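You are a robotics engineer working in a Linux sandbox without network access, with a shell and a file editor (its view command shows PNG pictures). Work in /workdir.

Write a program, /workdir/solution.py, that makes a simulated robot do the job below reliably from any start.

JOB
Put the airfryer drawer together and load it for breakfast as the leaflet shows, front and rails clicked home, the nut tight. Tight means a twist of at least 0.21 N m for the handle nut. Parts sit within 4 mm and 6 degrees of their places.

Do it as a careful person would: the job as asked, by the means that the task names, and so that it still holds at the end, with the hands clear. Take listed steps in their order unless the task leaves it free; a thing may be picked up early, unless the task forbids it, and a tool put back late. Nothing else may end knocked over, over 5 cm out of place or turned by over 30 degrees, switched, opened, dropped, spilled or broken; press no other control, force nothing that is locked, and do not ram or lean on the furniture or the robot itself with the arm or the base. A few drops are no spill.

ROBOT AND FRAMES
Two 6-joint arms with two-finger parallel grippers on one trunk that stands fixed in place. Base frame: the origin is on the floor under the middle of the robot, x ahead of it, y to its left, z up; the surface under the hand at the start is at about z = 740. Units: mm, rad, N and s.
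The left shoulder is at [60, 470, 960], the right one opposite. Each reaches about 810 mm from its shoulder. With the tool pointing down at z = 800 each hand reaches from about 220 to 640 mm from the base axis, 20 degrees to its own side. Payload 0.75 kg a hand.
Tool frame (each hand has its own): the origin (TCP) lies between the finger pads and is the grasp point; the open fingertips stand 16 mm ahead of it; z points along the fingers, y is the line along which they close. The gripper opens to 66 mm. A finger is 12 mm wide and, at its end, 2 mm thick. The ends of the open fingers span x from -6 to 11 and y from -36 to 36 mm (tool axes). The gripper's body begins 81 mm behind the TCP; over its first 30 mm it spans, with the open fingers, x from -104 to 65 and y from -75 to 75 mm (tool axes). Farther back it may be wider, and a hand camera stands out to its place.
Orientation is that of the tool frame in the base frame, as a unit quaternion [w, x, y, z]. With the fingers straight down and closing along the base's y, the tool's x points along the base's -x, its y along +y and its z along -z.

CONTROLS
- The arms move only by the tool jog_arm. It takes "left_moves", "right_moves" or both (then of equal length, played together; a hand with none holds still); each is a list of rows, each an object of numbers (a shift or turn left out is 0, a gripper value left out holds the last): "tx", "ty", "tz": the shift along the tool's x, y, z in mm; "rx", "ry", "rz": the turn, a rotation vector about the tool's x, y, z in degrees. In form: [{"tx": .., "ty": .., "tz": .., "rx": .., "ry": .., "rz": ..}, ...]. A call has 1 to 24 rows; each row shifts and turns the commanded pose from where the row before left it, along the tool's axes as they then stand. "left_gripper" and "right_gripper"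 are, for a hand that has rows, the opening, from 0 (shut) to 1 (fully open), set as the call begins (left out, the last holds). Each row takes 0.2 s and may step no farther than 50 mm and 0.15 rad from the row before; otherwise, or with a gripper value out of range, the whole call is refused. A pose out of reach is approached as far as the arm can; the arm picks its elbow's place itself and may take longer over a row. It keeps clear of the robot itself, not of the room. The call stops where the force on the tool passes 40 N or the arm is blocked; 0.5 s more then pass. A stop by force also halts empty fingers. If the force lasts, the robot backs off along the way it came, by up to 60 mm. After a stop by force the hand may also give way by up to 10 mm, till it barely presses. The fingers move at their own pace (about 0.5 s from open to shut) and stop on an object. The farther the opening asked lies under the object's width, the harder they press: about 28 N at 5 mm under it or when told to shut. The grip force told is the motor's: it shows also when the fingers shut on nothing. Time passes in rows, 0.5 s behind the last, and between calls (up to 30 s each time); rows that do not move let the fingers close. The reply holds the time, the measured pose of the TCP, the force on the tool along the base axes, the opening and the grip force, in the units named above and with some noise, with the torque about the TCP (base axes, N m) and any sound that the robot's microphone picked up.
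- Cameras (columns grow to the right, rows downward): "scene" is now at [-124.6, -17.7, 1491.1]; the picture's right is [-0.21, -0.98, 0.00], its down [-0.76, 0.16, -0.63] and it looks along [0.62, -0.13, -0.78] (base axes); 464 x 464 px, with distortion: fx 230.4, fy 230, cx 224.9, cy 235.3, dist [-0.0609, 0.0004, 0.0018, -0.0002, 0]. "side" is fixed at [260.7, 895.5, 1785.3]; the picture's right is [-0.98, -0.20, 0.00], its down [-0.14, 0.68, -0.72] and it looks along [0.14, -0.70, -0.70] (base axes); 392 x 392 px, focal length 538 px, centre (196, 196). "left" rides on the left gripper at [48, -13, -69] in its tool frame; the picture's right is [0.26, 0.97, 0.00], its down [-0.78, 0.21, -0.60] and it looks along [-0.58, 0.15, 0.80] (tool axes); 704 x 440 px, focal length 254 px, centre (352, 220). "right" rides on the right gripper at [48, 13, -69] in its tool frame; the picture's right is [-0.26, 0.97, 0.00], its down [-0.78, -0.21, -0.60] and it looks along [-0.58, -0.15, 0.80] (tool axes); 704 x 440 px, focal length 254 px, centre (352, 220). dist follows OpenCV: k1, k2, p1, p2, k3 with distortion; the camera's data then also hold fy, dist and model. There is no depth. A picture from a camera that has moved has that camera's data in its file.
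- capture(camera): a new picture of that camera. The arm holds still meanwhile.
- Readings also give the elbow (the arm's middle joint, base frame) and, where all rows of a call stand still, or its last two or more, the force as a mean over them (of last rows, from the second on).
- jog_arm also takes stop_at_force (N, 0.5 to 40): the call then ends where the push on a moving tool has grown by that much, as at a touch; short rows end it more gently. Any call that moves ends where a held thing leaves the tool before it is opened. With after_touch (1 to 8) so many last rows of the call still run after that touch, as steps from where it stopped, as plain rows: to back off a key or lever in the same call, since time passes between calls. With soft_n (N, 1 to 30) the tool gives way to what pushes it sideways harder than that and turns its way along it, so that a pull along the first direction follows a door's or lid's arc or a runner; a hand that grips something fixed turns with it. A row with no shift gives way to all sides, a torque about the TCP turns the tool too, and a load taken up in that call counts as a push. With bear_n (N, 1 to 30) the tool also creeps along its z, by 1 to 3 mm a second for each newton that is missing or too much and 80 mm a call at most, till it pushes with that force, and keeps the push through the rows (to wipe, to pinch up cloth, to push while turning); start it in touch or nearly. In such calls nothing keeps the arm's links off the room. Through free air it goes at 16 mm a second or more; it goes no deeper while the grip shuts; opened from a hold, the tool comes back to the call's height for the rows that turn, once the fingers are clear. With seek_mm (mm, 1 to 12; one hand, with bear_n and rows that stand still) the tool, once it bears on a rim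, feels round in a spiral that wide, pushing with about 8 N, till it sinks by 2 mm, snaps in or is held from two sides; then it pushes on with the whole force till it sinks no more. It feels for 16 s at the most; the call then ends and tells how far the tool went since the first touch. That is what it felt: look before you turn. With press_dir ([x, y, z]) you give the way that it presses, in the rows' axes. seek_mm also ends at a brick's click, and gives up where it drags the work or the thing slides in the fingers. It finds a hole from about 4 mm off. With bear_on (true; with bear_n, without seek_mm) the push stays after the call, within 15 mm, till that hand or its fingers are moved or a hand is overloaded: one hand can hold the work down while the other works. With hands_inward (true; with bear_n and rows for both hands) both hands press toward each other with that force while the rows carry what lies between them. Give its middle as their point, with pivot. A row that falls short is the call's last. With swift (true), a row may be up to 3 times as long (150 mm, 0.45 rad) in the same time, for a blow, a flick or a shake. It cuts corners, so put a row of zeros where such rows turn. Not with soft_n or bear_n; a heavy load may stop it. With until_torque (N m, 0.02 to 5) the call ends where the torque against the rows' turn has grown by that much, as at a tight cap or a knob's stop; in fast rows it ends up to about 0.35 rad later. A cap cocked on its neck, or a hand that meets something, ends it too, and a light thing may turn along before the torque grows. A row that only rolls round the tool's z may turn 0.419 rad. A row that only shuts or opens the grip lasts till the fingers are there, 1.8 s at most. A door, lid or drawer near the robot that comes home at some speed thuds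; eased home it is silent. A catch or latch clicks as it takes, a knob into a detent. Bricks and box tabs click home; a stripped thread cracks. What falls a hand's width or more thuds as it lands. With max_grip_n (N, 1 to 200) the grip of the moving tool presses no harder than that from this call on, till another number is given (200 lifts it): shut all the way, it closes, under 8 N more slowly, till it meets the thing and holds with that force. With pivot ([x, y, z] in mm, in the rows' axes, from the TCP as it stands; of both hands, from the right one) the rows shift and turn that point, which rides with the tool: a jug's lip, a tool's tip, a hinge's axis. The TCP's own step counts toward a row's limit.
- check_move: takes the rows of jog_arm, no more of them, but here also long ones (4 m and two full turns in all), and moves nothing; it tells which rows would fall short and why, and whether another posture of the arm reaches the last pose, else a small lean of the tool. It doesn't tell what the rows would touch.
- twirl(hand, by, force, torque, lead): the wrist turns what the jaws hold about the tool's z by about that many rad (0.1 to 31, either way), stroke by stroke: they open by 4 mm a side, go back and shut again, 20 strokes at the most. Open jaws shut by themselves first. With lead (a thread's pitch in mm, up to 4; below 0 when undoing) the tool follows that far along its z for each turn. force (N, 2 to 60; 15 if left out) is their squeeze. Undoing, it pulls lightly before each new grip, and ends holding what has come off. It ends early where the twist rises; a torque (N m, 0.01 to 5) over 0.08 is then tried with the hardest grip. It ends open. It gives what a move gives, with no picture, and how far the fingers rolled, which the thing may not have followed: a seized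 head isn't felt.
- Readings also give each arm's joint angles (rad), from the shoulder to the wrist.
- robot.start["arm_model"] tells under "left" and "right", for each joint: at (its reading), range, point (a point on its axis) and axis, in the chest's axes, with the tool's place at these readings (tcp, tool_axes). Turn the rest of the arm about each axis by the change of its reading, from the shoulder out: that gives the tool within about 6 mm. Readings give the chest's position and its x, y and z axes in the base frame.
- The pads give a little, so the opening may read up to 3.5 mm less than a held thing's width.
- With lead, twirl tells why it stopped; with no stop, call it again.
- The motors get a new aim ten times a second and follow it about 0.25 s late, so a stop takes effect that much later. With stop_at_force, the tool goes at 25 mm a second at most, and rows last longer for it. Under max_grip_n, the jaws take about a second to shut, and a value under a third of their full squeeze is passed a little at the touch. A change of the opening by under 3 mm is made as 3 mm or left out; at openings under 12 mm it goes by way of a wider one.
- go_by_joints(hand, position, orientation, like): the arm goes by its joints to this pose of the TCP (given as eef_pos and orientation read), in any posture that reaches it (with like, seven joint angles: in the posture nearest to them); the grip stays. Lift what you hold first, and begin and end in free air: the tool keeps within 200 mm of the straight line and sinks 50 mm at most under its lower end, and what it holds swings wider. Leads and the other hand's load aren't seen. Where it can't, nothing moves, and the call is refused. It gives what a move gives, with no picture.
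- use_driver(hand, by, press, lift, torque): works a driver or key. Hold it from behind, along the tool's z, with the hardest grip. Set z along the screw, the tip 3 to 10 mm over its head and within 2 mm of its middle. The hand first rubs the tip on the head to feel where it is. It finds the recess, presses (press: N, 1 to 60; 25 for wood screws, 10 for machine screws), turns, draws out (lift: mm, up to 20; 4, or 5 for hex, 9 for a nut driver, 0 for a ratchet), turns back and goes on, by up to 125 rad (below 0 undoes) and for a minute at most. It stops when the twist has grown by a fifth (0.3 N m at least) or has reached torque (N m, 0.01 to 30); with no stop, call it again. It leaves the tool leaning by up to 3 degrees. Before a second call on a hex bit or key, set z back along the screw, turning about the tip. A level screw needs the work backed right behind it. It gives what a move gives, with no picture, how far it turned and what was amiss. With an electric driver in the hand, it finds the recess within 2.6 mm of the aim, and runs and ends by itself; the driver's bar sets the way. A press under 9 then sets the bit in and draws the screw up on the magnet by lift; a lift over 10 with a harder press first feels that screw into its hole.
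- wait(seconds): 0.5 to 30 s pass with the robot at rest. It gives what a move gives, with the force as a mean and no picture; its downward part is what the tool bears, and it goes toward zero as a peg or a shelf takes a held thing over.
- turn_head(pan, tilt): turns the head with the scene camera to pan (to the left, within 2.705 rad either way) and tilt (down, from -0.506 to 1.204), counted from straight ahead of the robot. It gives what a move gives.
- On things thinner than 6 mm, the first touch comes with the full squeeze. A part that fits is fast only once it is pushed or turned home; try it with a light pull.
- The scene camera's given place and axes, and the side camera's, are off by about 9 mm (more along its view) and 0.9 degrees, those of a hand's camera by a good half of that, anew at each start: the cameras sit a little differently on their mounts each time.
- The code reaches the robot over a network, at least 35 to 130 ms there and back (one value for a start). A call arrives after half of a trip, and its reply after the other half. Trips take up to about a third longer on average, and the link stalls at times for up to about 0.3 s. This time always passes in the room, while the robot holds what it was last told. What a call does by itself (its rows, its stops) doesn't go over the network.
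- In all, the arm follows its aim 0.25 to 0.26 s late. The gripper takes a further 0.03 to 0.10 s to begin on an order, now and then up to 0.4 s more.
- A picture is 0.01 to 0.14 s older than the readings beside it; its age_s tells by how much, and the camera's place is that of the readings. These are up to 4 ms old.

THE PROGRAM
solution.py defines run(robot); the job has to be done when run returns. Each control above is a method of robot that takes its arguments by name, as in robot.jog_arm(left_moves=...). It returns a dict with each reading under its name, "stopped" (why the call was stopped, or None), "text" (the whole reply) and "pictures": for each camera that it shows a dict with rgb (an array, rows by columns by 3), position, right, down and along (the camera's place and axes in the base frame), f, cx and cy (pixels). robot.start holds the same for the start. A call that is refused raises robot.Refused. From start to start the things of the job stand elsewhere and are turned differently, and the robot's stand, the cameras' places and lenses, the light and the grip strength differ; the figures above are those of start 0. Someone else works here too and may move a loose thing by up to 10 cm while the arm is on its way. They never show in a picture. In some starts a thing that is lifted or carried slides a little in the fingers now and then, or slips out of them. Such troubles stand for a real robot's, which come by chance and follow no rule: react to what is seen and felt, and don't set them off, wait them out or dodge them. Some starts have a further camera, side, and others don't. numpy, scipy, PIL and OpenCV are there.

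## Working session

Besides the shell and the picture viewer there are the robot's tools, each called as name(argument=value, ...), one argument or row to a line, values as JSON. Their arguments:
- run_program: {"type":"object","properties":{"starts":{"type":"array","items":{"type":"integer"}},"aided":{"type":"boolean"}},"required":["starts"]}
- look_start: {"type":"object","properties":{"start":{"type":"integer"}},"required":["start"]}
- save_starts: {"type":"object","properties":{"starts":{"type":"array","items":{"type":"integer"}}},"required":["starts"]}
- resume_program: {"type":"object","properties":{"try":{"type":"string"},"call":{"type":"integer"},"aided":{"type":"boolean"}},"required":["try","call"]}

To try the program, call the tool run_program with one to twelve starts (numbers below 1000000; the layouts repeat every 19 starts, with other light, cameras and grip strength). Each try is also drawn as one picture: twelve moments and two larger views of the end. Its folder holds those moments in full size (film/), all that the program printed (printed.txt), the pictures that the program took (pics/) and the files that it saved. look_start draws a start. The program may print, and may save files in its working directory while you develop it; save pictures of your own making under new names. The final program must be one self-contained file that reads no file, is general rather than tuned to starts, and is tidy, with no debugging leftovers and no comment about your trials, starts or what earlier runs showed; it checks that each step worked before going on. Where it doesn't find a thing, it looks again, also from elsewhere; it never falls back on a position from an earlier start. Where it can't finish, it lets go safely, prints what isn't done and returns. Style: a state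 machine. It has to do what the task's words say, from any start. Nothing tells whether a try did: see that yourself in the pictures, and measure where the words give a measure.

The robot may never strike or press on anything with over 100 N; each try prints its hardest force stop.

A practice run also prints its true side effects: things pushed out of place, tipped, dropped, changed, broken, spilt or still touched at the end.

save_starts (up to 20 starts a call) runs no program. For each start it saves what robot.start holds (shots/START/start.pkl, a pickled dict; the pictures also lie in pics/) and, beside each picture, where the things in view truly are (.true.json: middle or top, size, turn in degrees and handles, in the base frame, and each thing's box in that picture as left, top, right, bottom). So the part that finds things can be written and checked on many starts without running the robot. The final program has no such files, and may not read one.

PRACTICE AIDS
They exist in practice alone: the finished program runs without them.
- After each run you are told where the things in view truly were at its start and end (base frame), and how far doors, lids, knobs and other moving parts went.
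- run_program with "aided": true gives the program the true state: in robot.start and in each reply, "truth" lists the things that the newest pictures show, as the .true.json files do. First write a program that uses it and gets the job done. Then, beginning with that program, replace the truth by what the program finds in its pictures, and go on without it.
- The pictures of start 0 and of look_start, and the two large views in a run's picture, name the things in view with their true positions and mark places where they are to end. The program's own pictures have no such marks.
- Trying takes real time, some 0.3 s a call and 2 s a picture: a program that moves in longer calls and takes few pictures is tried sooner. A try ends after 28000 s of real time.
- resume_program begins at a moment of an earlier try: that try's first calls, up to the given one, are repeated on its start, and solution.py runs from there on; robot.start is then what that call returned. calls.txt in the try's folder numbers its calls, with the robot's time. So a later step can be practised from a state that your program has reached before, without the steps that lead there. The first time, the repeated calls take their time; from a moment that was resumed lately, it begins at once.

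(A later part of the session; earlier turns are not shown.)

```bash
cd /workdir; wc -l src/*.py; cat dev/stop.txt; echo; cat dev/stop0.txt; grep -n "def " src/l_hands.py src/h_find.py | head -80
```

```text
   104 src/a_geom.py
   153 src/b_shape.py
   144 src/c_parts.py
   196 src/d_arm.py
   221 src/e_world.py
   222 src/f_sight.py
   123 src/g_world.py
   343 src/h_find.py
   159 src/i_move.py
    65 src/j_grasp.py
   414 src/k_plan.py
   388 src/l_hands.py
   497 src/m_job.py
  3029 total
job.troubles>=6 or job.world.front.seated

job.troubles>=9 or spy.n>2200
src/l_hands.py:9:    def __init__(self, world, hand):
src/l_hands.py:15:    def look(self, thorough=False):
src/l_hands.py:31:    def look_both(self):
src/l_hands.py:36:    def look_into_pan(self, doubt):
src/l_hands.py:44:    def share(self, thing):
src/l_hands.py:47:    def spot(self, part):
src/l_hands.py:62:    def watch(self, part, base):
src/l_hands.py:67:    def go_aside(self):
src/l_hands.py:71:    def park(self):
src/l_hands.py:76:    def travel(self, T):
src/l_hands.py:86:    def pinches(self, grasp):
src/l_hands.py:89:    def check_hold(self, doubt=1.):
src/l_hands.py:104:    def lose_hold(self):
src/l_hands.py:109:    def approach(self, part, grasp, start):
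src/l_hands.py:117:    def close_on(self, part, grasp):
src/l_hands.py:140:    def advance(self, goal, step, settle=True):
src/l_hands.py:145:    def rise(self, or_leave=False):
src/l_hands.py:160:    def drag(self, poses):
src/l_hands.py:176:    def towing(self, T):
src/l_hands.py:184:    def tool_for(self, T):
src/l_hands.py:187:    def reaches_seat(self):
src/l_hands.py:193:    def carry(self, T):
src/l_hands.py:197:    def line_up(self, target, within=1.2, tries=3):
src/l_hands.py:210:    def lower(self, T):
src/l_hands.py:213:    def sink(self):
src/l_hands.py:228:    def seek(self, force, width):
src/l_hands.py:232:    def press(self, force):
src/l_hands.py:238:    def perched(self):
src/l_hands.py:245:    def edge_over(self):
src/l_hands.py:255:    def holds_fast(self):
src/l_hands.py:271:    def touched(self, share):
src/l_hands.py:284:    def feel_down(self):
src/l_hands.py:289:    def let_go(self):
src/l_hands.py:304:    def put_down(self):
src/l_hands.py:314:    def withdraw(self, way=60.):
src/l_hands.py:322:    def poke(self, front, poke):
src/l_hands.py:335:    def centre_on_nut(self, way):
src/l_hands.py:346:    def nut_grip(self, way):
src/l_hands.py:350:    def stroke(self, way, firm):
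src/l_hands.py:364:    def stroke_back(self):
src/l_hands.py:369:    def draw_straight(self, grasp):
src/l_hands.py:373:        def turn():
src/h_find.py:7:def nudged(poses, d):
src/h_find.py:15:def distinct(points, scores, apart, most):
src/h_find.py:24:def best_fit(known, picture, edges, starts, doubt):
src/h_find.py:35:def acquire(world, picture, edges):
src/h_find.py:50:def regain(world, picture, root, sigma, enough=1.):
src/h_find.py:53:    def in_view():
src/h_find.py:57:    def mean(support):
src/h_find.py:73:def support_of(picture, frame, edges):
src/h_find.py:77:def track(world, picture):
src/h_find.py:98:def register(world, picture):
src/h_find.py:99:    def in_view():
src/h_find.py:114:def settle_on(known, picture, edges, doubt, start=None):
src/h_find.py:130:    def __init__(self, share, amount):
src/h_find.py:134:def on_top(world, kind, rest, x, y, yaw):
src/h_find.py:157:def at_rest(world, part):
src/h_find.py:163:def resting_doubt(world, thing, T):
src/h_find.py:172:def rate(picture, kind, poses, blur):
src/h_find.py:188:def coloured(picture, thing, poses):
src/h_find.py:198:def candidates(world, picture, thing, centre, radius):
src/h_find.py:233:def try_poses(world, picture, thing, poses, least=FAIR, doubt=resting_doubt, parent=None, plain=.55):
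src/h_find.py:255:def find(world, picture, thing, centre, radius, least=FAIR):
src/h_find.py:267:def blind_spots(world, picture, but):
src/h_find.py:283:def take_white(world, picture):
src/h_find.py:295:def weigh_ends(world, picture, part):
src/h_find.py:314:def find_board(world, picture):
src/h_find.py:331:def take_stock(world, picture, parts):
```

```bash
cd /workdir; cat src/l_hands.py src/j_grasp.py
```

```text
# ---------------------------------------------------------------- taking parts and setting them down

STANDOFF, ROCK, NUT_SWING, NUT_OPENING, NUT_TIGHT, NUT_LIMIT, HANDLE_LEAD = 85., 2.2, 14 * DEG, 36., .24, .34, 1 * DEG


class Worker(Mover):
    """A hand that takes parts and sets them down, watching them through its camera."""

    def __init__(self, world, hand):
        super().__init__(world, hand)
        self.mate, self.picture, self.seen, self.watching, self.frictions = None, None, {}, False, []

    # looking

    def look(self, thorough=False):
        """Takes a picture and fits all things to it; a loose part that doesn't show where it should is doubted.
        A thorough look first tries whether the pan, or the other hand's load, fits better a little way off."""
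        world = self.world
        self.picture = world.take(self.hand)
        self.seen = track(world, self.picture)
        if thorough:
            regain(world, self.picture, self.mate.hand, spread(6., 1.), .72)
            regain(world, self.picture, world.pan, spread((6., 6., 1.), (.2, .2, 2.)), .7)
            self.seen = track(world, self.picture)
        for part in world.parts:
            sightings = [sighting for thing, sighting in self.seen.items() if thing is part or thing.rides_on(part)]
            amount = sum(sighting.amount for sighting in sightings)
            if part.parent is None and amount > 20:
                part.doubted = sum(each.share * each.amount for each in sightings) < (FAIR if part.doubted else .3) * amount

    def look_both(self):
        if self.mate.watching:
            self.mate.look(thorough=True)
        self.look(thorough=True)

    def look_into_pan(self, doubt):
        """Looks from above, where the pan shows all round, at a plate that may lie so far off."""
        world = self.world
        self.face(world.pan.middle, 300)
        for thing in (world.pan, world.plate):
            thing.loosen(doubt * spread((1., 1., 0), (0, 0, .5)))
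        self.look(thorough=True)

    def share(self, thing):
        return self.seen[thing].share if thing in self.seen else 0.

    def spot(self, part):
        """Makes sure of a part before the hand; a loose one may have been moved."""
        world = self.world
        self.look()
        if part.parent:
            sure = regain(world, self.picture, part, spread(4., 3.)) > .45
        else:
            take_white(world, self.picture)
            sure = find(world, self.picture, part, part.middle, 120, max(FAIR, self.share(part) + .02)) or self.share(part) > .5
        part.doubted = not sure
        if not sure:
            raise Trouble(f'the {part.name} is not where it was')
        if not part.carried:
            weigh_ends(world, self.picture, part)

    def watch(self, part, base):
        self.watching = super().watch(part, base)

    # going about

    def go_aside(self):
        self.watching = False
        return super().go_aside()

    def park(self):
        """Goes aside; if the other hand is in the way, that goes first."""
        if not (self.go_aside() or (self.mate.go_aside() and self.go_aside())):
            raise Trouble(f'the {self.arm.side} hand has no free way aside')

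    def travel(self, T):
        """Goes through free air to a pose, by way of its place at the side if need be."""
        if not self.reach_one([self.joints(T)]):
            self.park()
            if not self.reach_one([self.joints(T)]):
                self.hand.shunned.append(T)
                raise Trouble(f'the {self.arm.side} hand has no free way')

    # holding

    def pinches(self, grasp):
        return max(1., grasp.width - 5) < self.arm.width < grasp.width + 3

    def check_hold(self, doubt=1.):
        """Makes sure that the part is still in the fingers, and sees how it sits there."""
        hand, part = self.hand, self.hand.held
        lever, before = part.local[:3, 3] - PAD, self.share(part)
        part.loosen(hinged(doubt * spread((1., .3, 1.), (2., 3., 1.)), lever))
        hand.catch_up(.15)
        self.look()
        share = self.share(part)
        if share < max(.62, before - .05):
            share = regain(self.world, self.picture, part, hinged(spread((4., .4, 7.), (4., 10., 2.)), lever))
        if not self.pinches(hand.grasp) or share < .3:
            self.lose_hold()
            raise Trouble(f'the {part.name} has left the fingers')
        part.turn_like(hand.T @ inv(hand.grasp.T))

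    def lose_hold(self):
        part = self.hand.held
        part.put(part.T, spread(4., 4.))
        part.found, part.votes, self.hand.held, self.hand.grasp = False, 0., None, None

    def approach(self, part, grasp, start):
        """Goes before a part that was at start, and tells whether it still is."""
        self.arm.grip(grasp.opening)
        self.travel(backed(start @ grasp.take, STANDOFF))
        self.spot(part)
        part.turn_like(start)
        return apart(part.T, start) < 12

    def close_on(self, part, grasp):
        hand = self.hand
        self.advance(backed(part.T @ grasp.take, 25), 10.)
        self.look()
        if part in self.seen and self.share(part) < .3:
            part.doubted = True
            raise Trouble(f'the {part.name} is no longer before the fingers')
        self.come_to(backed(part.T @ grasp.take, 20), 1.)
        self.advance(part.T @ grasp.take, 5.)
        if not self.come_to(part.T @ grasp.take, 1.2, 2):
            raise Trouble(f'the fingers are held up beside the {part.name}')
        self.arm.grip(0, grasp.squeeze)
        if not self.pinches(grasp):
            self.arm.grip(grasp.opening)
            part.doubted = True
            raise Trouble(f'the fingers did not get the {part.name}')
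        if part.parent is None:
            part.came_from = at_rest(self.world, part)
        local = inv(hand.T) @ part.T
        point, R = apply(local, grasp.point) * [1, 0, 1], rot(np.cross(local[:3, :3] @ grasp.T[:3, 1], EY)) @ local[:3, :3]
        part.put(pose(point - R @ grasp.point, R), hinged(spread((1.5, .4, 1.5), (2., 3., 1.)), -R @ grasp.point), hand)
        hand.held, hand.grasp, part.seated, part.fast = part, grasp, False, False

    def advance(self, goal, step, settle=True):
        stopped = self.glide(goal, step, settle)
        if stopped:
            raise Trouble(f'the {self.arm.side} hand was stopped: {stopped}')

    def rise(self, or_leave=False):
        """Lifts the held part off what it lies on, or out of its seat. If it doesn't come, it may be left there."""
        part, start = self.hand.held, self.hand.T
        over_seat = part.seat.offset(part)[:3, 3]
        height = max(30., part.seat.entry + 15 - over_seat[2]) if np.linalg.norm(over_seat[:2]) < 30 else 30.
        stopped = self.glide(lifted(start, height), 6.)
        if stopped and or_leave and self.pinches(self.hand.grasp):
            self.feel_down()
            self.arm.grip(self.hand.grasp.release)
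            self.lose_hold()
            self.world.pan.doubted = True
        if stopped:
            raise Trouble(f'the {self.arm.side} hand was stopped in lifting: {stopped}')
        self.check_hold()

    def drag(self, poses):
        """Slides the held pan through poses in short steps, and leaves off if it strays from them."""
        world, pan = self.world, self.hand.held
        way = [at_rest(world, pan), *poses]
        steps = [blend(A, B, share) for A, B in zip(way, way[1:]) for share in np.linspace(0, 1, int(apart(A, B) / 21) + 2)[1:]]
        for k, T in enumerate(steps + steps[-1:] * 3):
            self.advance(self.towing(T), 7., settle=False)
            lever = pan.local[:3, 3] - PAD
            swivel = np.c_[hinged(spread(1., 1.), lever), hinged(5 * DEG, lever)[:, 3:] @ self.hand.T[2, :3]]
            pan.loosen(swivel)
            self.look()
            regain(world, self.picture, pan, swivel, .7)
            off = apart(at_rest(world, pan), T)
            if off > 24 or (off < 4 and k + 1 >= len(steps)):
                break

    def towing(self, T):
        """The tool's pose that takes the held pan to T. It swivels in the fingers, so they turn ahead by as much if they can."""
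        hand, grasp = self.hand, self.hand.grasp
        swivel = rotvec(hand.T[:3, :3] @ (at_rest(self.world, hand.held) @ grasp.T)[:3, :3].T)[2]
        tools = np.array([lifted(T @ pose(grasp.point, rz(turn)) @ pose(-grasp.point) @ grasp.T, 1.)
                          for turn in np.linspace(np.clip(swivel, -22 * DEG, 22 * DEG), 0, 5)])
        return tools[np.argmax(np.isfinite(strain(hand, tools)))]

    def tool_for(self, T):
        return T @ inv(self.hand.held.local)

    def reaches_seat(self):
        """Whether the arm can bring the part to its seat as it now sits in the fingers."""
        seat = self.hand.held.seat
        tools = [self.tool_for(lifted(seat.T, height)) for height in (0, seat.entry + 5)]
        return all(self.arm.reaches(T, self.hand.joints_for(T)) for T in tools)

    def carry(self, T):
        self.travel(self.tool_for(T))
        self.check_hold(.4)

    def line_up(self, target, within=1.2, tries=3):
        """Brings the held part to a pose that is told anew after each look; tells how far off it stays, its height counting less."""
        part = self.hand.held
        for _ in range(tries):
            free = self.come_to(self.tool_for(target()), .9 * within, 3)
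            if self.mate.watching:
                self.mate.look()
            self.check_hold(.15)
            off = apart(lifted(part.T, .7 * (target()[2, 3] - part.T[2, 3])), target())
            if off < within or not free:
                break
        return off if free else np.inf

    def lower(self, T):
        self.advance(self.tool_for(T), 3., settle=False)

    def sink(self):
        """Lowers the held part into its seat in short steps, until it stays behind. Once it is in, it draws a loose base along.
        The front isn't borne on yet, as it would click between two calls, unheard."""
        part = self.hand.held
        seat, bias = part.seat, self.arm.bias.copy()
        for height in np.arange(seat.height(part) - 3, -1 if part is self.world.front else -7, -3):
            self.lower(lifted(seat.T if height > seat.entry - 7 else seat.goal, height))
            behind = seat.height(part) - height
            if behind < 1.5:
                bias = self.arm.bias.copy()
            elif behind > 3.5:
                break
        self.arm.bias = bias
        self.touched(.5)

    def seek(self, force, width):
        self.arm.bear(force, -UP, [{'tz': 0}] * 8, seek_mm=width)
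        self.touched(1.)

    def press(self, force):
        """Presses straight down, and rocks the held part a little so that it doesn't bind."""
        rocking = [{'ty': ROCK * way} for way in (0, 0, 0, 0, 0, 1, 1, 0, -1, -1, -1, -1, 0, 1, 1, 0)]
        self.arm.bear(force, unit(self.arm.give(-UP) * [.6, .6, 1]), rocking)
        self.touched(1.)

    def perched(self):
        """If the held part is a rail with one end up on a lug of the pan, toward which end it slopes down; else 0."""
        part = self.hand.held
        offset = part.seat.offset(part)
        slope = rotvec(offset[:3, :3])[1] / DEG
        return np.sign(slope) * (part in self.world.rails and offset[2, 3] > 2 and abs(slope) > .7)

    def edge_over(self):
        """Takes the weight off a perched rail, and slides it until its low end bears against the other lug."""
        rail, way, bias = self.hand.held, self.perched(), self.arm.bias.copy()
        offset = rail.seat.offset(rail)
        steps = [pose((along, 0, 3.), offset[:3, :3]) for along in np.linspace(offset[0, 3], 6 * way, 4)]
        for step in steps + [pose((5 * way, 0, 1.)), pose((4 * way, 0, -1.))]:
            self.lower(rail.seat.T @ step)
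            self.arm.bias = bias.copy()
        self.touched(1.)

    def holds_fast(self):
        """Pulls lightly at the held part, tells whether the pan comes along, and goes down again."""
        world, part, start, bias = self.world, self.hand.held, self.hand.T, self.arm.bias.copy()
        self.mate.watch(part, world.pan)
        self.look_both()
        self.glide(lifted(start, 15), 4.)
        self.arm.bias = bias.copy()
        watcher = self.mate if self.mate.watching else self
        regain(world, world.take(watcher.hand), world.pan, spread((3., 3., 7.), (2.5, 2.5, 1.)))
        fast = abs(part.seat.height(part)) < 5.5
        self.glide(start, 4.)
        self.arm.bias = bias
        world.pan.put(at_rest(world, world.pan), resting_doubt(world, world.pan, world.pan.T))
        self.look_both()
        return fast

    def touched(self, share):
        """The held part has borne on its base, which may have given way; looks how they stand now."""
        world, base = self.world, self.hand.held.seat.base
        world.pan.loosen(share * spread((3., 3., 0), (0, 0, 1.5)))
        if base is world.plate:
            base.loosen(spread((2., 2., 0), (0, 0, 1.)))
            for mould in world.moulds:
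                if mould.parent is base:
                    mould.loosen(spread((.7, .7, 0), 0))
        self.check_hold()
        if self.mate.watching:
            self.mate.look(thorough=True)

    def feel_down(self):
        """Lowers the held part until it meets something."""
        part = self.hand.held
        self.glide(lifted(self.hand.T, TABLE_TOP - apply(part.T, part.shape.all)[:, 2].min()), 4., False, stop_at_force=8.)

    def let_go(self):
        """Opens the fingers as far as they have room, and tells where the part was then. If they meet something, they ease off."""
        world, hand, grasp, part = self.world, self.hand, self.hand.grasp, self.hand.held
        T, width = part.T, max(grasp.release, self.arm.width)
        near = world.obstacles(but=[hand]) + [(part.shape, T)] * (not grasp.inside)
        while width + 3 <= min(OPEN, grasp.width + (18 if grasp.inside else 30)) and all(
                world.clear(hand_bodies(backed(hand.T, way), width + 3), near, 2.5) for way in (0, 25, 50)):
            width += 3
        self.arm.grip(width)
        if self.arm.width < width - 3:
            self.arm.grip(max(self.arm.width - 4, grasp.width + 3))
        hand.held = hand.grasp = None
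        hand.catch_up(.1)
        return T

    def put_down(self):
        """Leaves the held part standing where it is. The front tips easily, so it is let go by steps."""
        part = self.hand.held
        for spare in (4, 8, 12) if part is self.world.front else ():
            self.arm.grip(self.hand.grasp.width + spare)
        self.let_go()
        T = at_rest(self.world, part)
        part.put(T, resting_doubt(self.world, part, T))
        self.withdraw()

    def withdraw(self, way=60.):
        """Draws the fingers back; if they catch, it shuts them a little for that."""
        goal = backed(self.hand.T, way)
        if 'force' in (self.glide(goal, 10.) or ''):
            self.world.pan.doubted = True
            self.arm.grip(self.arm.width - 4)
            self.advance(goal, 5.)

    def poke(self, front, poke):
        """Pushes along a front that lies on its face, or presses down its foot until it falls back to lean on its boss."""
        self.advance(backed(poking(front.T, poke)[0], 20), 10.)
        self.look()
        self.arm.grip(0, 10.)
        self.come_to(backed(poking(front.T, poke)[0], 12), 1.)
        front.doubted, front.detours = True, front.detours + 1
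        for T in poking(front.T, poke):
            self.advance(T, 4., settle=False)
        self.advance(lifted(self.hand.T, 90), 10.)

    # turning the nut

    def centre_on_nut(self, way):
        """Looks at the nut, and puts the open fingers about it for a stroke."""
        world = self.world
        world.pan.loosen(spread((1.5, 1.5, .1), (.1, .1, .7)))
        world.nut.loosen(spread((.15, .15, .7), .3))
        world.handle.loosen(spread((.1, .1, .4), (.4, .8, 1.5)))
        self.look()
        if self.share(world.nut) < .55 and regain(world, self.picture, world.nut, spread((1.5, 1.5, 3.), 1.)) < .3:
            raise Trouble('the nut is not between the fingers')
        self.come_to(self.nut_grip(way), 1.)

    def nut_grip(self, way):
        nut = self.world.nut
        return nut_grips(pose(nut.T[:3, 3], nut.seat.T[:3, :3]))[way] @ pose(R=rz(-NUT_SWING))

    def stroke(self, way, firm):
        """Turns the nut by one short stroke, and tells the twist that it bore. A light stroke slips on a nut that is down."""
        arm, swing = self.arm, 2 * NUT_SWING
        stopped = arm.roll(0, 200., 4, swing, 10, until_torque=NUT_LIMIT) if firm else arm.roll(0, 15., 5, swing, 2)
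        if stopped:
            arm.grip(NUT_OPENING)
            self.centre_on_nut(way)
            return NUT_LIMIT * ('torque' in stopped)
        twist = arm.twist
        if arm.roll(NUT_OPENING, 200., 2, -swing, 2):
            raise Trouble('the fingers caught beside the nut')
        self.frictions.append(-arm.twist)
        return twist - np.mean(self.frictions)

    def stroke_back(self):
        for width, swing in ((NUT_OPENING, 2 * NUT_SWING), (0, -2 * NUT_SWING), (NUT_OPENING, 0)):
            if self.arm.roll(width, 200., 4, swing, 4):
                raise Trouble('the fingers caught in undoing the nut')

    def draw_straight(self, grasp):
        """Shuts the fingers about the end of the handle where that should be, a little ahead as the nut will take it along."""
        world, handle = self.world, self.world.handle

        def turn():
            return handle.T @ pose(R=rz(HANDLE_LEAD - yaw_of(handle.local))) @ inv(handle.T)

        self.advance(backed(turn() @ handle.T @ grasp.T, 20), 10.)
        self.advance(turn() @ handle.T @ grasp.T, 5.)
        self.come_to(turn() @ handle.T @ grasp.T, 1.)
        self.arm.grip(0, 10.)
        for _ in range(3):
            world.pan.loosen(spread((1.5, 1.5, .1), (.1, .1, .7)))
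            handle.loosen(spread((.7, .7, .4), (.8, .8, 3.)))
            self.look(thorough=True)
            if abs(HANDLE_LEAD - yaw_of(handle.local)) < 1.3 * DEG:
                break
            self.come_to(turn() @ self.hand.T, .8, 2)
        self.arm.grip(grasp.opening)
        self.withdraw()
# ---------------------------------------------------------------- ways to hold the parts

PAD = np.array([1.5, 0., 10.])


class Grasp:
    """The tool's pose in a part's frame, with the pads on point and closing along across.

    The fingers lean by tilt from the direction toward; they open by spare to take the part, and by slack at the least
    to let it go. Only some grasps serve to put the part into its seat; some have one finger inside the part, and in some
    the fingertips bear on a step of it. Some take the part askew about its x, and it turns straight as they shut."""

    def __init__(self, point, across, toward, tilt, width, spare, cost=0., squeeze=200., seats=True, inside=False, bears=False,
                 askew=0., slack=9.):
        along = rot(across * tilt * DEG) @ toward
        R = np.c_[np.cross(across, along), across, along]
        self.T, self.point = pose(point - R @ PAD, R), np.array(point, float)
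        self.take = pose(self.point) @ pose(R=rx(askew * DEG)) @ pose(-self.point) @ self.T
        self.width, self.opening, self.squeeze, self.seats = width, min(OPEN, width + spare), squeeze, seats
        self.release, self.inside, self.bears = width + slack, inside, bears
        self.cost = cost + (tilt / 40) ** 2 + abs(askew) / 15


def pinches(points, directions, width, spare, toward=(-UP,), most=50, cost=lambda point: 0., **how):
    return [Grasp(point, k * across, way, tilt, width, spare, cost(point), **how) for point in points for across in directions
            for way in toward for k in (1, -1) for tilt in range(-most, most + 1, 10)]


AROUND = [rz(a * DEG) @ EX for a in range(0, 180, 15)]
HANDLE_END = pinches([(68, 0, 10)], [EY], 24.4, 18, cost=lambda p: 1.5, seats=False)
ROCKS, SHOVES = (pinches([point], [EY, UP], 0., 30, [ry(-10 * DEG) @ EX], 20) for point in ((-9.8, 0, 10), (4, 0, -13)))
GRASPS = {
    'pan': (pinches([(x, k * 78.5, 64) for x in (0, -50, 50) for k in (1, -1)], [EY], 3., 22, cost=lambda p: abs(p[0]) / 80)
            + pinches([(k * 93.5, y, 64) for y in (0, -40, 40) for k in (1, -1)], [EX], 3., 22, cost=lambda p: abs(p[1]) / 80)),
    'front': (pinches([(0, y, 76) for y in (0, -20, 20)], [EX], 19.6, 14, cost=lambda p: abs(p[1]) / 20, slack=6.)
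              + pinches([(25, 0, 34)], [EY], 27., 16, [ry(-15 * DEG) @ -EX], seats=False)),
    'handle': [grasp for askew in (0, -18, 18) for grasp in
               pinches([(32, 0, 9), (32, 0, 13)], [EY], 24.4, 16, cost=lambda p: (p[2] - 9) / 6, askew=askew)] + HANDLE_END,
    'nut': pinches([(0, 0, 10)], AROUND, 29.4, 16, most=30),
    'plate': pinches([(0, 0, 39)], [EX], 7.8, 20) + pinches([(0, 0, 39)], [EY], 29.2, 18, cost=lambda p: .3),
    'mould': [grasp for a in range(0, 360, 15) for R in [rz(a * DEG)] for grasp in
              pinches([R @ (21.1, 0, 33)], [R @ ry(6 * DEG) @ EX], 4., 16, [R @ ry(6 * DEG) @ -UP], 30, inside=True)],
    'rail': (pinches([(x, 0, 11) for x in (0, -40, 40)], [EY], 11., 16, cost=lambda p: abs(p[0]) / 25)
             + pinches([(0, 0, 14)], [EY], 11., 9, cost=lambda p: 1.)
             + pinches([(0, 0, 24.5)], [EY], 3.8, 14, cost=lambda p: 2.5, bears=True)
             + [grasp for k in (1, -1) for grasp in
                pinches([(x, k * 2.5, 13) for x in (0, -40, 40)], [UP], 26., 14, [-k * EY], 40, seats=False)]),
    'spit': pinches([(0, y, .5) for y in (0, -20, 20)], [EX], 22., 10, cost=lambda p: abs(p[1]) / 20, squeeze=4.)}


def strain(hand, T):
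    """How awkward it is for a hand to be at each of many poses; infinite where it can't."""
    arm = hand.arm
    q = arm.solve(T) - hand.known.x[hand.offset]
    span, trunk = np.maximum(arm.span(q), arm.stretch(T) - 4), np.full(T.shape[:-2], np.inf)
    usable = (span < REACH - 5) & np.all((q > JOINT_LOW + .1) & (q < JOINT_HIGH - .1), -1)
    near = usable & (np.minimum(T[..., 0, 3], T[..., 0, 3] - 170 * T[..., 0, 2]) < 320)
    trunk[near] = arm.trunk_gap(T[near])
    cost = ((np.maximum(0, span - 540) / 50) ** 2 + (np.maximum(0, span - 570) / 12) ** 2 + (np.maximum(0, 30 - trunk) / 12) ** 2
            + (q[..., 3] / 1.5) ** 2 + (q[..., 5] / 2.8) ** 4 + (np.maximum(0, .6 - q[..., 4]) / .3) ** 2)
    return np.where(usable & (trunk > 0), cost + 2 * hand.misgivings(T), np.inf)


def backed(T, way):
    return T @ pose((0, 0, -way))
```

```bash
cd /workdir; sed -n 1,260p src/h_find.py; cat src/g_world.py
```

```text
# ---------------------------------------------------------------- following and finding things in pictures

FAIR, SURE = .58, .73
HALF_TURN = pose(R=rz(np.pi))


def nudged(poses, d):
    """Many poses, each with its own nudge."""
    out = np.array(np.broadcast_to(poses, (len(d), 4, 4)))
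    out[:, :3, :3] = Rotation.from_rotvec(d[:, 3:]).as_matrix() @ out[:, :3, :3]
    out[:, :3, 3] += d[:, :3]
    return out


def distinct(points, scores, apart, most):
    """The indices of the best few that lie apart from each other; points has a row of numbers for each."""
    order, chosen = np.argsort(-scores), []
    while len(order) and len(chosen) < most:
        chosen.append(order[0])
        order = order[np.linalg.norm(points[order] - points[order[0]], axis=1) > apart]
    return np.array(chosen, int)


def best_fit(known, picture, edges, starts, doubt):
    """Fits from each of several starts, and keeps the fit with the most support."""
    before, results = (known.x, known.P), []
    for start in starts:
        known.x, known.P = before[0].copy(), before[1].copy()
        support = fit(known, picture, edges, start, doubt)
        results.append((sum(support[f] * edges[f].weight.sum() for f in edges), known.x, known.P, support))
    _, known.x, known.P, support = max(results, key=lambda result: result[0])
    return support


def acquire(world, picture, edges):
    """Fits edges that may be far off, all by the same motion: many such motions are tried first."""
    known, C = world.known, picture.camera.T
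    G = next(iter(edges)).motion() - picture.camera.motion()
    S = G @ known.P @ G.T + np.diag(spread(.01, .001) ** 2)
    root = np.linalg.cholesky(S)
    room = Edges.joined([e.moved(pose(-CENTRE) @ frame.T) for frame, e in edges.items()]).thinned(90)
    draws = world.rng.normal(size=(4000, 6)) * 1.2
    for blur, step in ((9, .45), (6, .3), (4, .2), (3, .12), (2, 0)):
        scores = picture.match(room, inv(C) @ nudged(pose(CENTRE), draws @ root.T), blur) - .004 * np.sum(draws ** 2, 1)
        best = draws[distinct(draws, scores, .8, 25 if step else 3)]
        draws = np.vstack([best, np.repeat(best, 60, 0) + world.rng.normal(size=(60 * len(best), 6)) * step])
    return best_fit(known, picture, edges, [known.x + known.P @ G.T @ np.linalg.solve(S, root @ d) for d in best], 2.5)


def regain(world, picture, root, sigma, enough=1.):
    """Seeks a part or a hand that may have shifted by sigma, with all that rides on it, unless it has enough support.
    Keeps the new fit if that is the better one, and tells the support."""
    def in_view():
        edges = {thing: world.in_view(picture, thing) for thing in world.things if thing is root or thing.rides_on(root)}
        return {thing: e for thing, e in edges.items() if e.weight.sum() > 6}

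    def mean(support):
        return sum(support[thing] * e.weight.sum() for thing, e in edges.items()) / max(1, sum(e.weight.sum() for e in edges.values()))

    known, edges = world.known, in_view()
    before, old = (known.x.copy(), known.P.copy()), mean({thing: support_of(picture, thing, e) for thing, e in edges.items()})
    if not edges or old > enough:
        return old
    root.loosen(sigma)
    acquire(world, picture, edges)
    edges = in_view()
    new = mean(fit(known, picture, edges, doubt=1.5)) if edges else 0.
    if new < old + .06:
        known.x, known.P = before
    return max(old, new)


def support_of(picture, frame, edges):
    return float(np.average(Trace(picture, frame, edges, 3).pull(np.zeros(len(edges)), .8)[1], weights=edges.weight))


def track(world, picture):
    """Fits all that a picture should show, and tells the support for each such thing. If they don't fit well,
    it tries what comes of doubting the camera's place."""
    known, results = world.known, []
    before = known.x.copy(), known.P.copy()
    for doubted in (False, True):
        if doubted:
            known.x, known.P = before
            picture.camera.parent.loosen(spread(7., 1.5))
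        seen = register(world, picture)
        loose = [sighting for thing, sighting in seen.items() if not thing.carried]
        evidence, amount = sum(each.evidence for each in loose), sum(each.amount for each in loose)
        results.append((evidence - doubted * (4 + .03 * amount), known.x, known.P, seen))
        if evidence >= .27 * amount or picture.camera.parent is None:
            break
    _, known.x, known.P, seen = max(results, key=lambda result: result[0])
    if picture.camera.parent and world.board in seen and seen[world.board].share > FAIR:
        world.allow_for_shove(picture.camera.parent)
    return seen


def register(world, picture):
    def in_view():
        edges = {thing: world.in_view(picture, thing) for thing in world.things}
        return {thing: e for thing, e in edges.items() if e.weight.sum() > 6}

    known, edges = world.known, in_view()
    loose = {thing: e for thing, e in edges.items() if not thing.carried}
    if not loose or min(Trace(picture, thing, e).doubt(known.P) for thing, e in loose.items()) < 3.5:
        return settle_on(known, picture, edges, None)
    before = known.x.copy(), known.P.copy()
    acquire(world, picture, loose)
    start, edges = known.x, in_view()
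    known.x, known.P = before
    return settle_on(known, picture, edges, 2., start)


def settle_on(known, picture, edges, doubt, start=None):
    """Fits edges, leaving out the things that get no support."""
    before, seen = (known.x.copy(), known.P.copy()), {}
    while edges:
        support = fit(known, picture, edges, start, doubt)
        seen.update({thing: Sighting(share, edges[thing].weight.sum()) for thing, share in support.items()})
        if min(support.values()) > .4:
            break
        known.x, known.P = before[0].copy(), before[1].copy()
        edges = {thing: e for thing, e in edges.items() if support[thing] > .4}
    return seen


class Sighting:
    """What share of a thing's edges a picture bore out, and how much edge there was to see."""

    def __init__(self, share, amount):
        self.share, self.amount, self.evidence = share, amount, (share - .45) * amount


def on_top(world, kind, rest, x, y, yaw):
    """The poses of a part that lies at these places: on the board, on the table, or across the board's edge."""
    n, B = len(x), world.board.T
    poses = nudged(rest, np.c_[np.zeros((n, 5)), yaw])
    poses[:, :3, 3] = Rotation.from_rotvec(np.outer(yaw, UP)).apply(rest[:3, 3]) + np.c_[x, y, np.full(n, BOARD_TOP)]
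    local = apply(inv(B), np.c_[x, y, np.full(n, BOARD_TOP)])[:, :2]
    axis = np.argmax(np.abs(local) - BOARD_HALF, 1)
    beyond = np.max(np.abs(local) - BOARD_HALF, 1)
    out = B[:3, axis].T * np.sign(local[np.arange(n), axis])[:, None]
    corners = apply(rest, kind.shape.all)
    foot = Rotation.from_rotvec(np.outer(-yaw, UP)).apply(out) @ corners[corners[:, 2] < 3].T
    step = BOARD_TOP - TABLE_TOP
    across = (beyond > 0) & (beyond + foot.min(1) < 0)
    tilt = np.where(across, np.arcsin(step / np.maximum(beyond + foot.max(1), 2 * step)), 0)
    hinge = np.c_[x, y, np.full(n, BOARD_TOP)] - out * beyond[:, None]
    turn = Rotation.from_rotvec(np.cross(UP, out) * tilt[:, None])
    poses[:, :3, :3], poses[:, :3, 3] = turn.as_matrix() @ poses[:, :3, :3], hinge + turn.apply(poses[:, :3, 3] - hinge)
    poses[:, 2, 3] -= step * ((beyond > 0) & ~across)
    if kind is KINDS['spit']:
        poses[:, 2, 3] += RACK_RISE * (np.abs(local - RACK_MIDDLE) < RACK_HALF).all(1)
    return poses


def at_rest(world, part):
    """The pose in which a part comes to stand that is let go upright."""
    x, y, _ = part.middle[:, None]
    return on_top(world, part.kind, part.kind.rests[0][0], x, y, np.array([yaw_of(part.T)]))[0]


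def resting_doubt(world, thing, T):
    """How unsure a part's pose is that was just seen or put there; near the board's edge it may be tilted."""
    corners = apply(inv(world.board.T) @ T, thing.shape.all)
    beyond = np.max(np.abs(corners[:, :2]) - BOARD_HALF, 1)
    if beyond.min() < 8 and beyond.max() > -3:
        return spread((4, 4, 2), (*[min(8, 300 / thing.shape.radius)] * 2, 4))
    return spread((4, 4, .3), (.5, .5, 4))


def rate(picture, kind, poses, blur):
    """How well a part matches a picture in each of many poses."""
    seen_as = inv(picture.camera.T) @ poses
    eyes = -np.einsum('nji,nj->ni', seen_as[:, :3, :3], seen_as[:, :3, 3]) - kind.middle
    keys = np.round(np.c_[unit(eyes) * 3.5, 2 * np.log(np.linalg.norm(eyes, axis=1))]).astype(int)
    keys, group = np.unique(keys, axis=0, return_inverse=True)
    scores = np.zeros(len(poses))
    for k, key in enumerate(map(tuple, keys)):
        if key not in kind.shape.views:
            eye = kind.middle + unit(np.add(key[:3], .01)) * np.exp(key[3] / 2)
            kind.shape.views[key] = edges_of(kind.shape, eye, 100.).thinned(56)
        members = np.flatnonzero(group.ravel() == k)
        scores[members] = picture.match(kind.shape.views[key], seen_as[members], blur)
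    return scores


def coloured(picture, thing, poses):
    """Whether most spots of a part are in plain view, and have its colour, in each of many poses."""
    seen_as = inv(picture.camera.T) @ poses
    X = thing.kind.spots @ seen_as[:, :3, :3].transpose(0, 2, 1) + seen_as[:, None, :3, 3]
    uv = picture.project(X)
    free = picture.free(uv) & (X[..., 2] > 30)
    right = picture.shows(thing.colour, uv) & free
    return (free.mean(1) > .55) & (right.sum(1) >= .7 * free.sum(1))


def candidates(world, picture, thing, centre, radius):
    """The few poses within radius of centre, and on or about the board, in which a part matches a picture best."""
    kind, found = thing.kind, []
    scale = np.linalg.norm(picture.camera.T[:3, 3] - centre) / picture.focal[0]
    step = np.clip(kind.shape.radius / 8, 5, 12) * np.clip(scale, .7, 1.3)
    grid = np.mgrid[-radius:radius + 1:step, -radius:radius + 1:step].reshape(2, -1).T
    grid = grid[np.linalg.norm(grid, axis=1) <= radius] + centre[:2]
    on_board = apply(inv(world.board.T), np.c_[grid, np.full(len(grid), BOARD_TOP)])[:, :2]
    grid = grid[np.all(np.abs(on_board) < BOARD_HALF + 180, 1) & (on_board[:, 1] < BOARD_HALF[1] + 90)]
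    for rest, period in kind.rests:
        turn = 1.2 * step / kind.shape.radius
        inside = np.c_[grid, np.full(len(grid), BOARD_TOP + apply(rest, kind.spots.mean(0))[2])]
        X = apply(inv(picture.camera.T), inside)
        near = grid[picture.free(picture.project(X)) & (X[:, 2] > 30) & picture.shows(thing.colour, picture.project(X), 3)]
        yaws = np.arange(0, max(period, 1e-3), turn)
        draws = np.c_[np.repeat(near, len(yaws), 0), np.tile(yaws, len(near))]
        for shrink, most in ((.5, 30), (.3, 12), (.15, 6), (0, 3)):
            if not len(draws):
                break
            poses = on_top(world, kind, rest, *draws.T)
            right = coloured(picture, thing, poses)
            draws, poses = draws[right], poses[right]
            if not len(draws):
                break
            scores = rate(picture, kind, poses, max(1.3, 1.3 * shrink * step / scale))
            cycle = draws[:, 2] * 2 * np.pi / max(period, 1e-3) * (period > 0)
            best = distinct(np.c_[draws[:, :2], 30 * np.cos(cycle), 30 * np.sin(cycle)], scores, 1.5 * step, most)
            if not shrink:
                found += [(scores[k], poses[k]) for k in best]
            noise = world.rng.normal(size=(40 * len(best), 3)) * shrink * [step, step, turn * (period > 0)]
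            draws = np.vstack([draws[best], np.repeat(draws[best], 40, 0) + noise])
    found.sort(key=lambda each: -each[0])
    return [T for score, T in found[:4] if score > max(.36, found[0][0] - .2)]


def try_poses(world, picture, thing, poses, least=FAIR, doubt=resting_doubt, parent=None, plain=.55):
    """Fits a part from each of some poses, and keeps the best fit, if that is a good one."""
    known, others = world.known, [other for other in world.things if other not in (thing, world.board) and not other.rides_on(thing)]
    before, results = (known.x.copy(), known.P.copy(), thing.nominal, thing.parent, thing.found), []
    for T in poses:
        thing.put(T if parent is None else inv(parent.T) @ T, doubt(world, thing, T), parent)
        edges = world.in_view(picture, thing)
        whole = edges_of(thing.shape, apply(inv(T), picture.camera.T[:3, 3]), picture.focal[0]).weight.sum()
        if edges.weight.sum() > max(5, plain * whole):
            sighting = Sighting(fit(known, picture, {thing: edges}, doubt=2.5)[thing], edges.weight.sum())
            rivals = [other for other in others if parent is None and gap(thing.shape, thing.T, other.shape, other.T, 0) < -3]
            if sighting.share > least and all(other.best.share < min(SURE, sighting.share) for other in rivals):
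                results.append((sighting, rivals, (known.x.copy(), known.P.copy(), thing.nominal, parent, True)))
        known.x, known.P = before[0].copy(), before[1].copy()
    sighting, rivals, state = max(results, key=lambda result: result[0].evidence, default=(None, [], before))
    known.x, known.P, thing.nominal, thing.parent, thing.found = state
    thing.best = sighting or thing.best
    for other in rivals:
        other.found = False
    return sighting


def find(world, picture, thing, centre, radius, least=FAIR):
    """Searches a picture for a part that lies within radius of centre, and has at least so much support."""
    picture.blind = blind_spots(world, picture, thing)
    poses = candidates(world, picture, thing, centre, radius)
    picture.blind = None
    if thing.votes:
# ---------------------------------------------------------------- the world: hands, parts, and looking at them

AIM_PIXEL = np.array([0., -.38, 1.])


class World:
    def __init__(self, robot):
        self.rig, self.known, self.rng = Rig(robot), Filter(), np.random.default_rng(0)
        self.hands = {side: Hand(self.known, arm) for side, arm in self.rig.arms.items()}
        self.scene_camera = None
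        self.board, self.pan, self.front, self.handle, self.nut, self.plate = (Thing(self.known, *what) for what in (
            ('board', 'grey'), ('pan', 'dark'), ('front', 'dark'), ('handle', 'slate'), ('nut', 'red'), ('plate', 'black')))
        self.moulds = [Thing(self.known, 'mould', colour) for colour in ('teal', 'teal', 'orange', 'orange')]
        self.rails = [Thing(self.known, 'rail', 'grey') for _ in range(2)]
        self.spits = [Thing(self.known, 'spit', 'pink') for _ in range(4)]
        self.parts = [self.pan, self.front, self.plate, self.nut, *self.moulds, *self.spits, self.handle, *self.rails]
        self.leaflet = [self.front, self.handle, self.nut, self.plate, *self.moulds, *self.rails, *self.spits]
        self.front.seat = Seat(self.pan, (107.5, 0, 10), 25.4, 18., push=16., feel=4., aside=12.)
        self.handle.seat = Seat(self.front, (26.4, 0, 45), 30., 4.5, feel=5., aside=10., over=10.)
        self.nut.seat = Seat(self.front, (26.4, 0, 69), 6.5, 3.7, feel=6., aside=10., over=10.)
        self.plate.seat = Seat(self.pan, (0, 0, 3.6), 68., 6., play=2.)
        for mould, (x, y) in zip(self.moulds, ((-45, 36), (45, -36), (45, 36), (-45, -36))):
            mould.seat = Seat(self.plate, (x, y, 0), 15., 6.)
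        for rail, y in zip(self.rails, (78.5, -78.5)):
            rail.seat = Seat(self.pan, (0, y, 65.6), 17.4, 8., push=19., feel=3.)
        for spit, x in zip(self.spits, (-60, -20, 20, 60)):
            spit.seat = Seat(self.pan, (x, -.5, 83.3), 10., 4.5)
        self.nut_tight = False

    @property
    def things(self):
        return [thing for thing in [self.board] + self.parts if thing.found]

    def binds(self, part):
        """Whether the part is the front, on the tongues of the pan. Lifted from there, it may take the pan along."""
        return part is self.front and part.seat.has_caught(part)

    def other(self, hand):
        return self.hands['left' if hand.arm.side == 'right' else 'right']

    def share_out(self):
        """Of two loose parts that are alike, the one more to the left gets the seat that is more to the left."""
        for a, b in (self.moulds[:2], self.moulds[2:], self.rails):
            crossed = (a.middle[1] - b.middle[1]) * (a.seat.T[1, 3] - b.seat.T[1, 3]) < 0
            if crossed and all(part.found and part.parent is None and not part.misses for part in (a, b)):
                i, j = self.leaflet.index(a), self.leaflet.index(b)
                self.leaflet[i], self.leaflet[j], a.seat, b.seat = b, a, b.seat, a.seat

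    def allow_for_shove(self, hand):
        """If a hand seems far off its readings, it is the board that has been shifted, with all that lies on it."""
        drift = self.known.x[hand.drift][:2]
        if np.linalg.norm(drift) > 15:
            for thing in self.things:
                if thing.parent is None:
                    thing.nominal = pose((*-drift, 0)) @ thing.nominal
                    thing.loosen(spread((3., 3., 0), (0, 0, 1.)))
            drift[:] = 0

    # room

    def obstacles(self, but=(), hands=None):
        """Shapes and poses of all that is known, but for some things or hands and what rides on them."""
        bodies = [(thing.shape, thing.T) for thing in self.things if not any(thing is one or thing.rides_on(one) for one in but)]
        return bodies + [body for hand in (self.hands.values() if hands is None else hands) if hand not in but for body in hand.bodies()]

    def room(self, bodies, obstacles, enough=30., need=-np.inf):
        """How far bodies keep from obstacles, the table and what stands behind the board."""
        corners = np.vstack([apply(T, shape.all) for shape, T in bodies])
        least = min(enough, corners[:, 2].min() - TABLE_TOP)
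        if self.board.found:
            behind = apply(inv(self.board.T), corners)
            least = min(least, np.min(BOARD_HALF[1] + 95 + .3 * behind[:, 2] - behind[:, 1]))
        return least_gap(bodies, obstacles, least, need)

    def clear(self, bodies, obstacles, need):
        return self.room(bodies, obstacles, need, need) >= need

    # pictures

    def take(self, hand=None):
        """A picture from a hand's camera, or from the head's."""
        name = hand.arm.side if hand else 'scene'
        data = self.rig.call('capture', camera=name)['pictures'][name]
        C = pose(data['position'], square_up(np.c_[data['right'], data['down'], data['along']]))
        if hand:
            hand.see(C)
        elif self.scene_camera is None:
            self.scene_camera = Camera(self.known, C, spread(9., .8))
        for each in self.hands.values():
            each.catch_up()
        camera = hand.camera if hand else self.scene_camera
        camera.picture = Picture(data, camera)
        return camera.picture

    def in_view(self, picture, thing):
        """The edges of a thing that a picture should show."""
        C, T = picture.camera.T, thing.T
        edges = edges_of(thing.shape, apply(inv(T), C[:3, 3]), picture.focal[0])
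        X = apply(inv(C) @ T, edges.point)
        edges = edges.pick((X[:, 2] > 25) & picture.within(picture.project(X)))
        blinds = [(other.shape, other.T, -.25) for other in self.things if other is not thing]
        for hand in self.hands.values():
            blinds += [(shape, B, 1.) for shape, B in hand.bodies()[:2 if picture.camera is hand.camera else 4]]
        for shape, B, margin in blinds:
            if len(edges):
                edges = edges.pick(~shape.hides(apply(inv(B), C[:3, 3]), apply(inv(B) @ T, edges.point), margin))
        return edges.thinned(260) if len(edges) else edges

    def views(self, hand, target, distance, heights=(90, 75, 60), rolls=range(0, 360, 20)):
        """Poses of the tool from which its camera has target clear of the fingers, with their joint angles."""
        aim = unit(hand.camera.local[:3, :3] @ AIM_PIXEL)
        side = unit(np.cross(aim, UP))
        for height in heights:
            for bearing in range(0, 360, 30) if height < 90 else (0,):
                out = rz(bearing * DEG) @ ry(-height * DEG)[:, 0]
                level = rz(bearing * DEG)[:, 1]
                R0 = np.c_[-out, level, np.cross(-out, level)] @ np.c_[aim, side, np.cross(aim, side)].T
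                for roll in rolls:
                    R = rot(out * roll * DEG) @ R0
                    T = pose(target + out * distance - R @ hand.camera.local[:3, 3], R)
                    q = hand.joints_for(T)
                    if hand.arm.reaches(T, q, 8):
                        yield T, q, (height, bearing)
```

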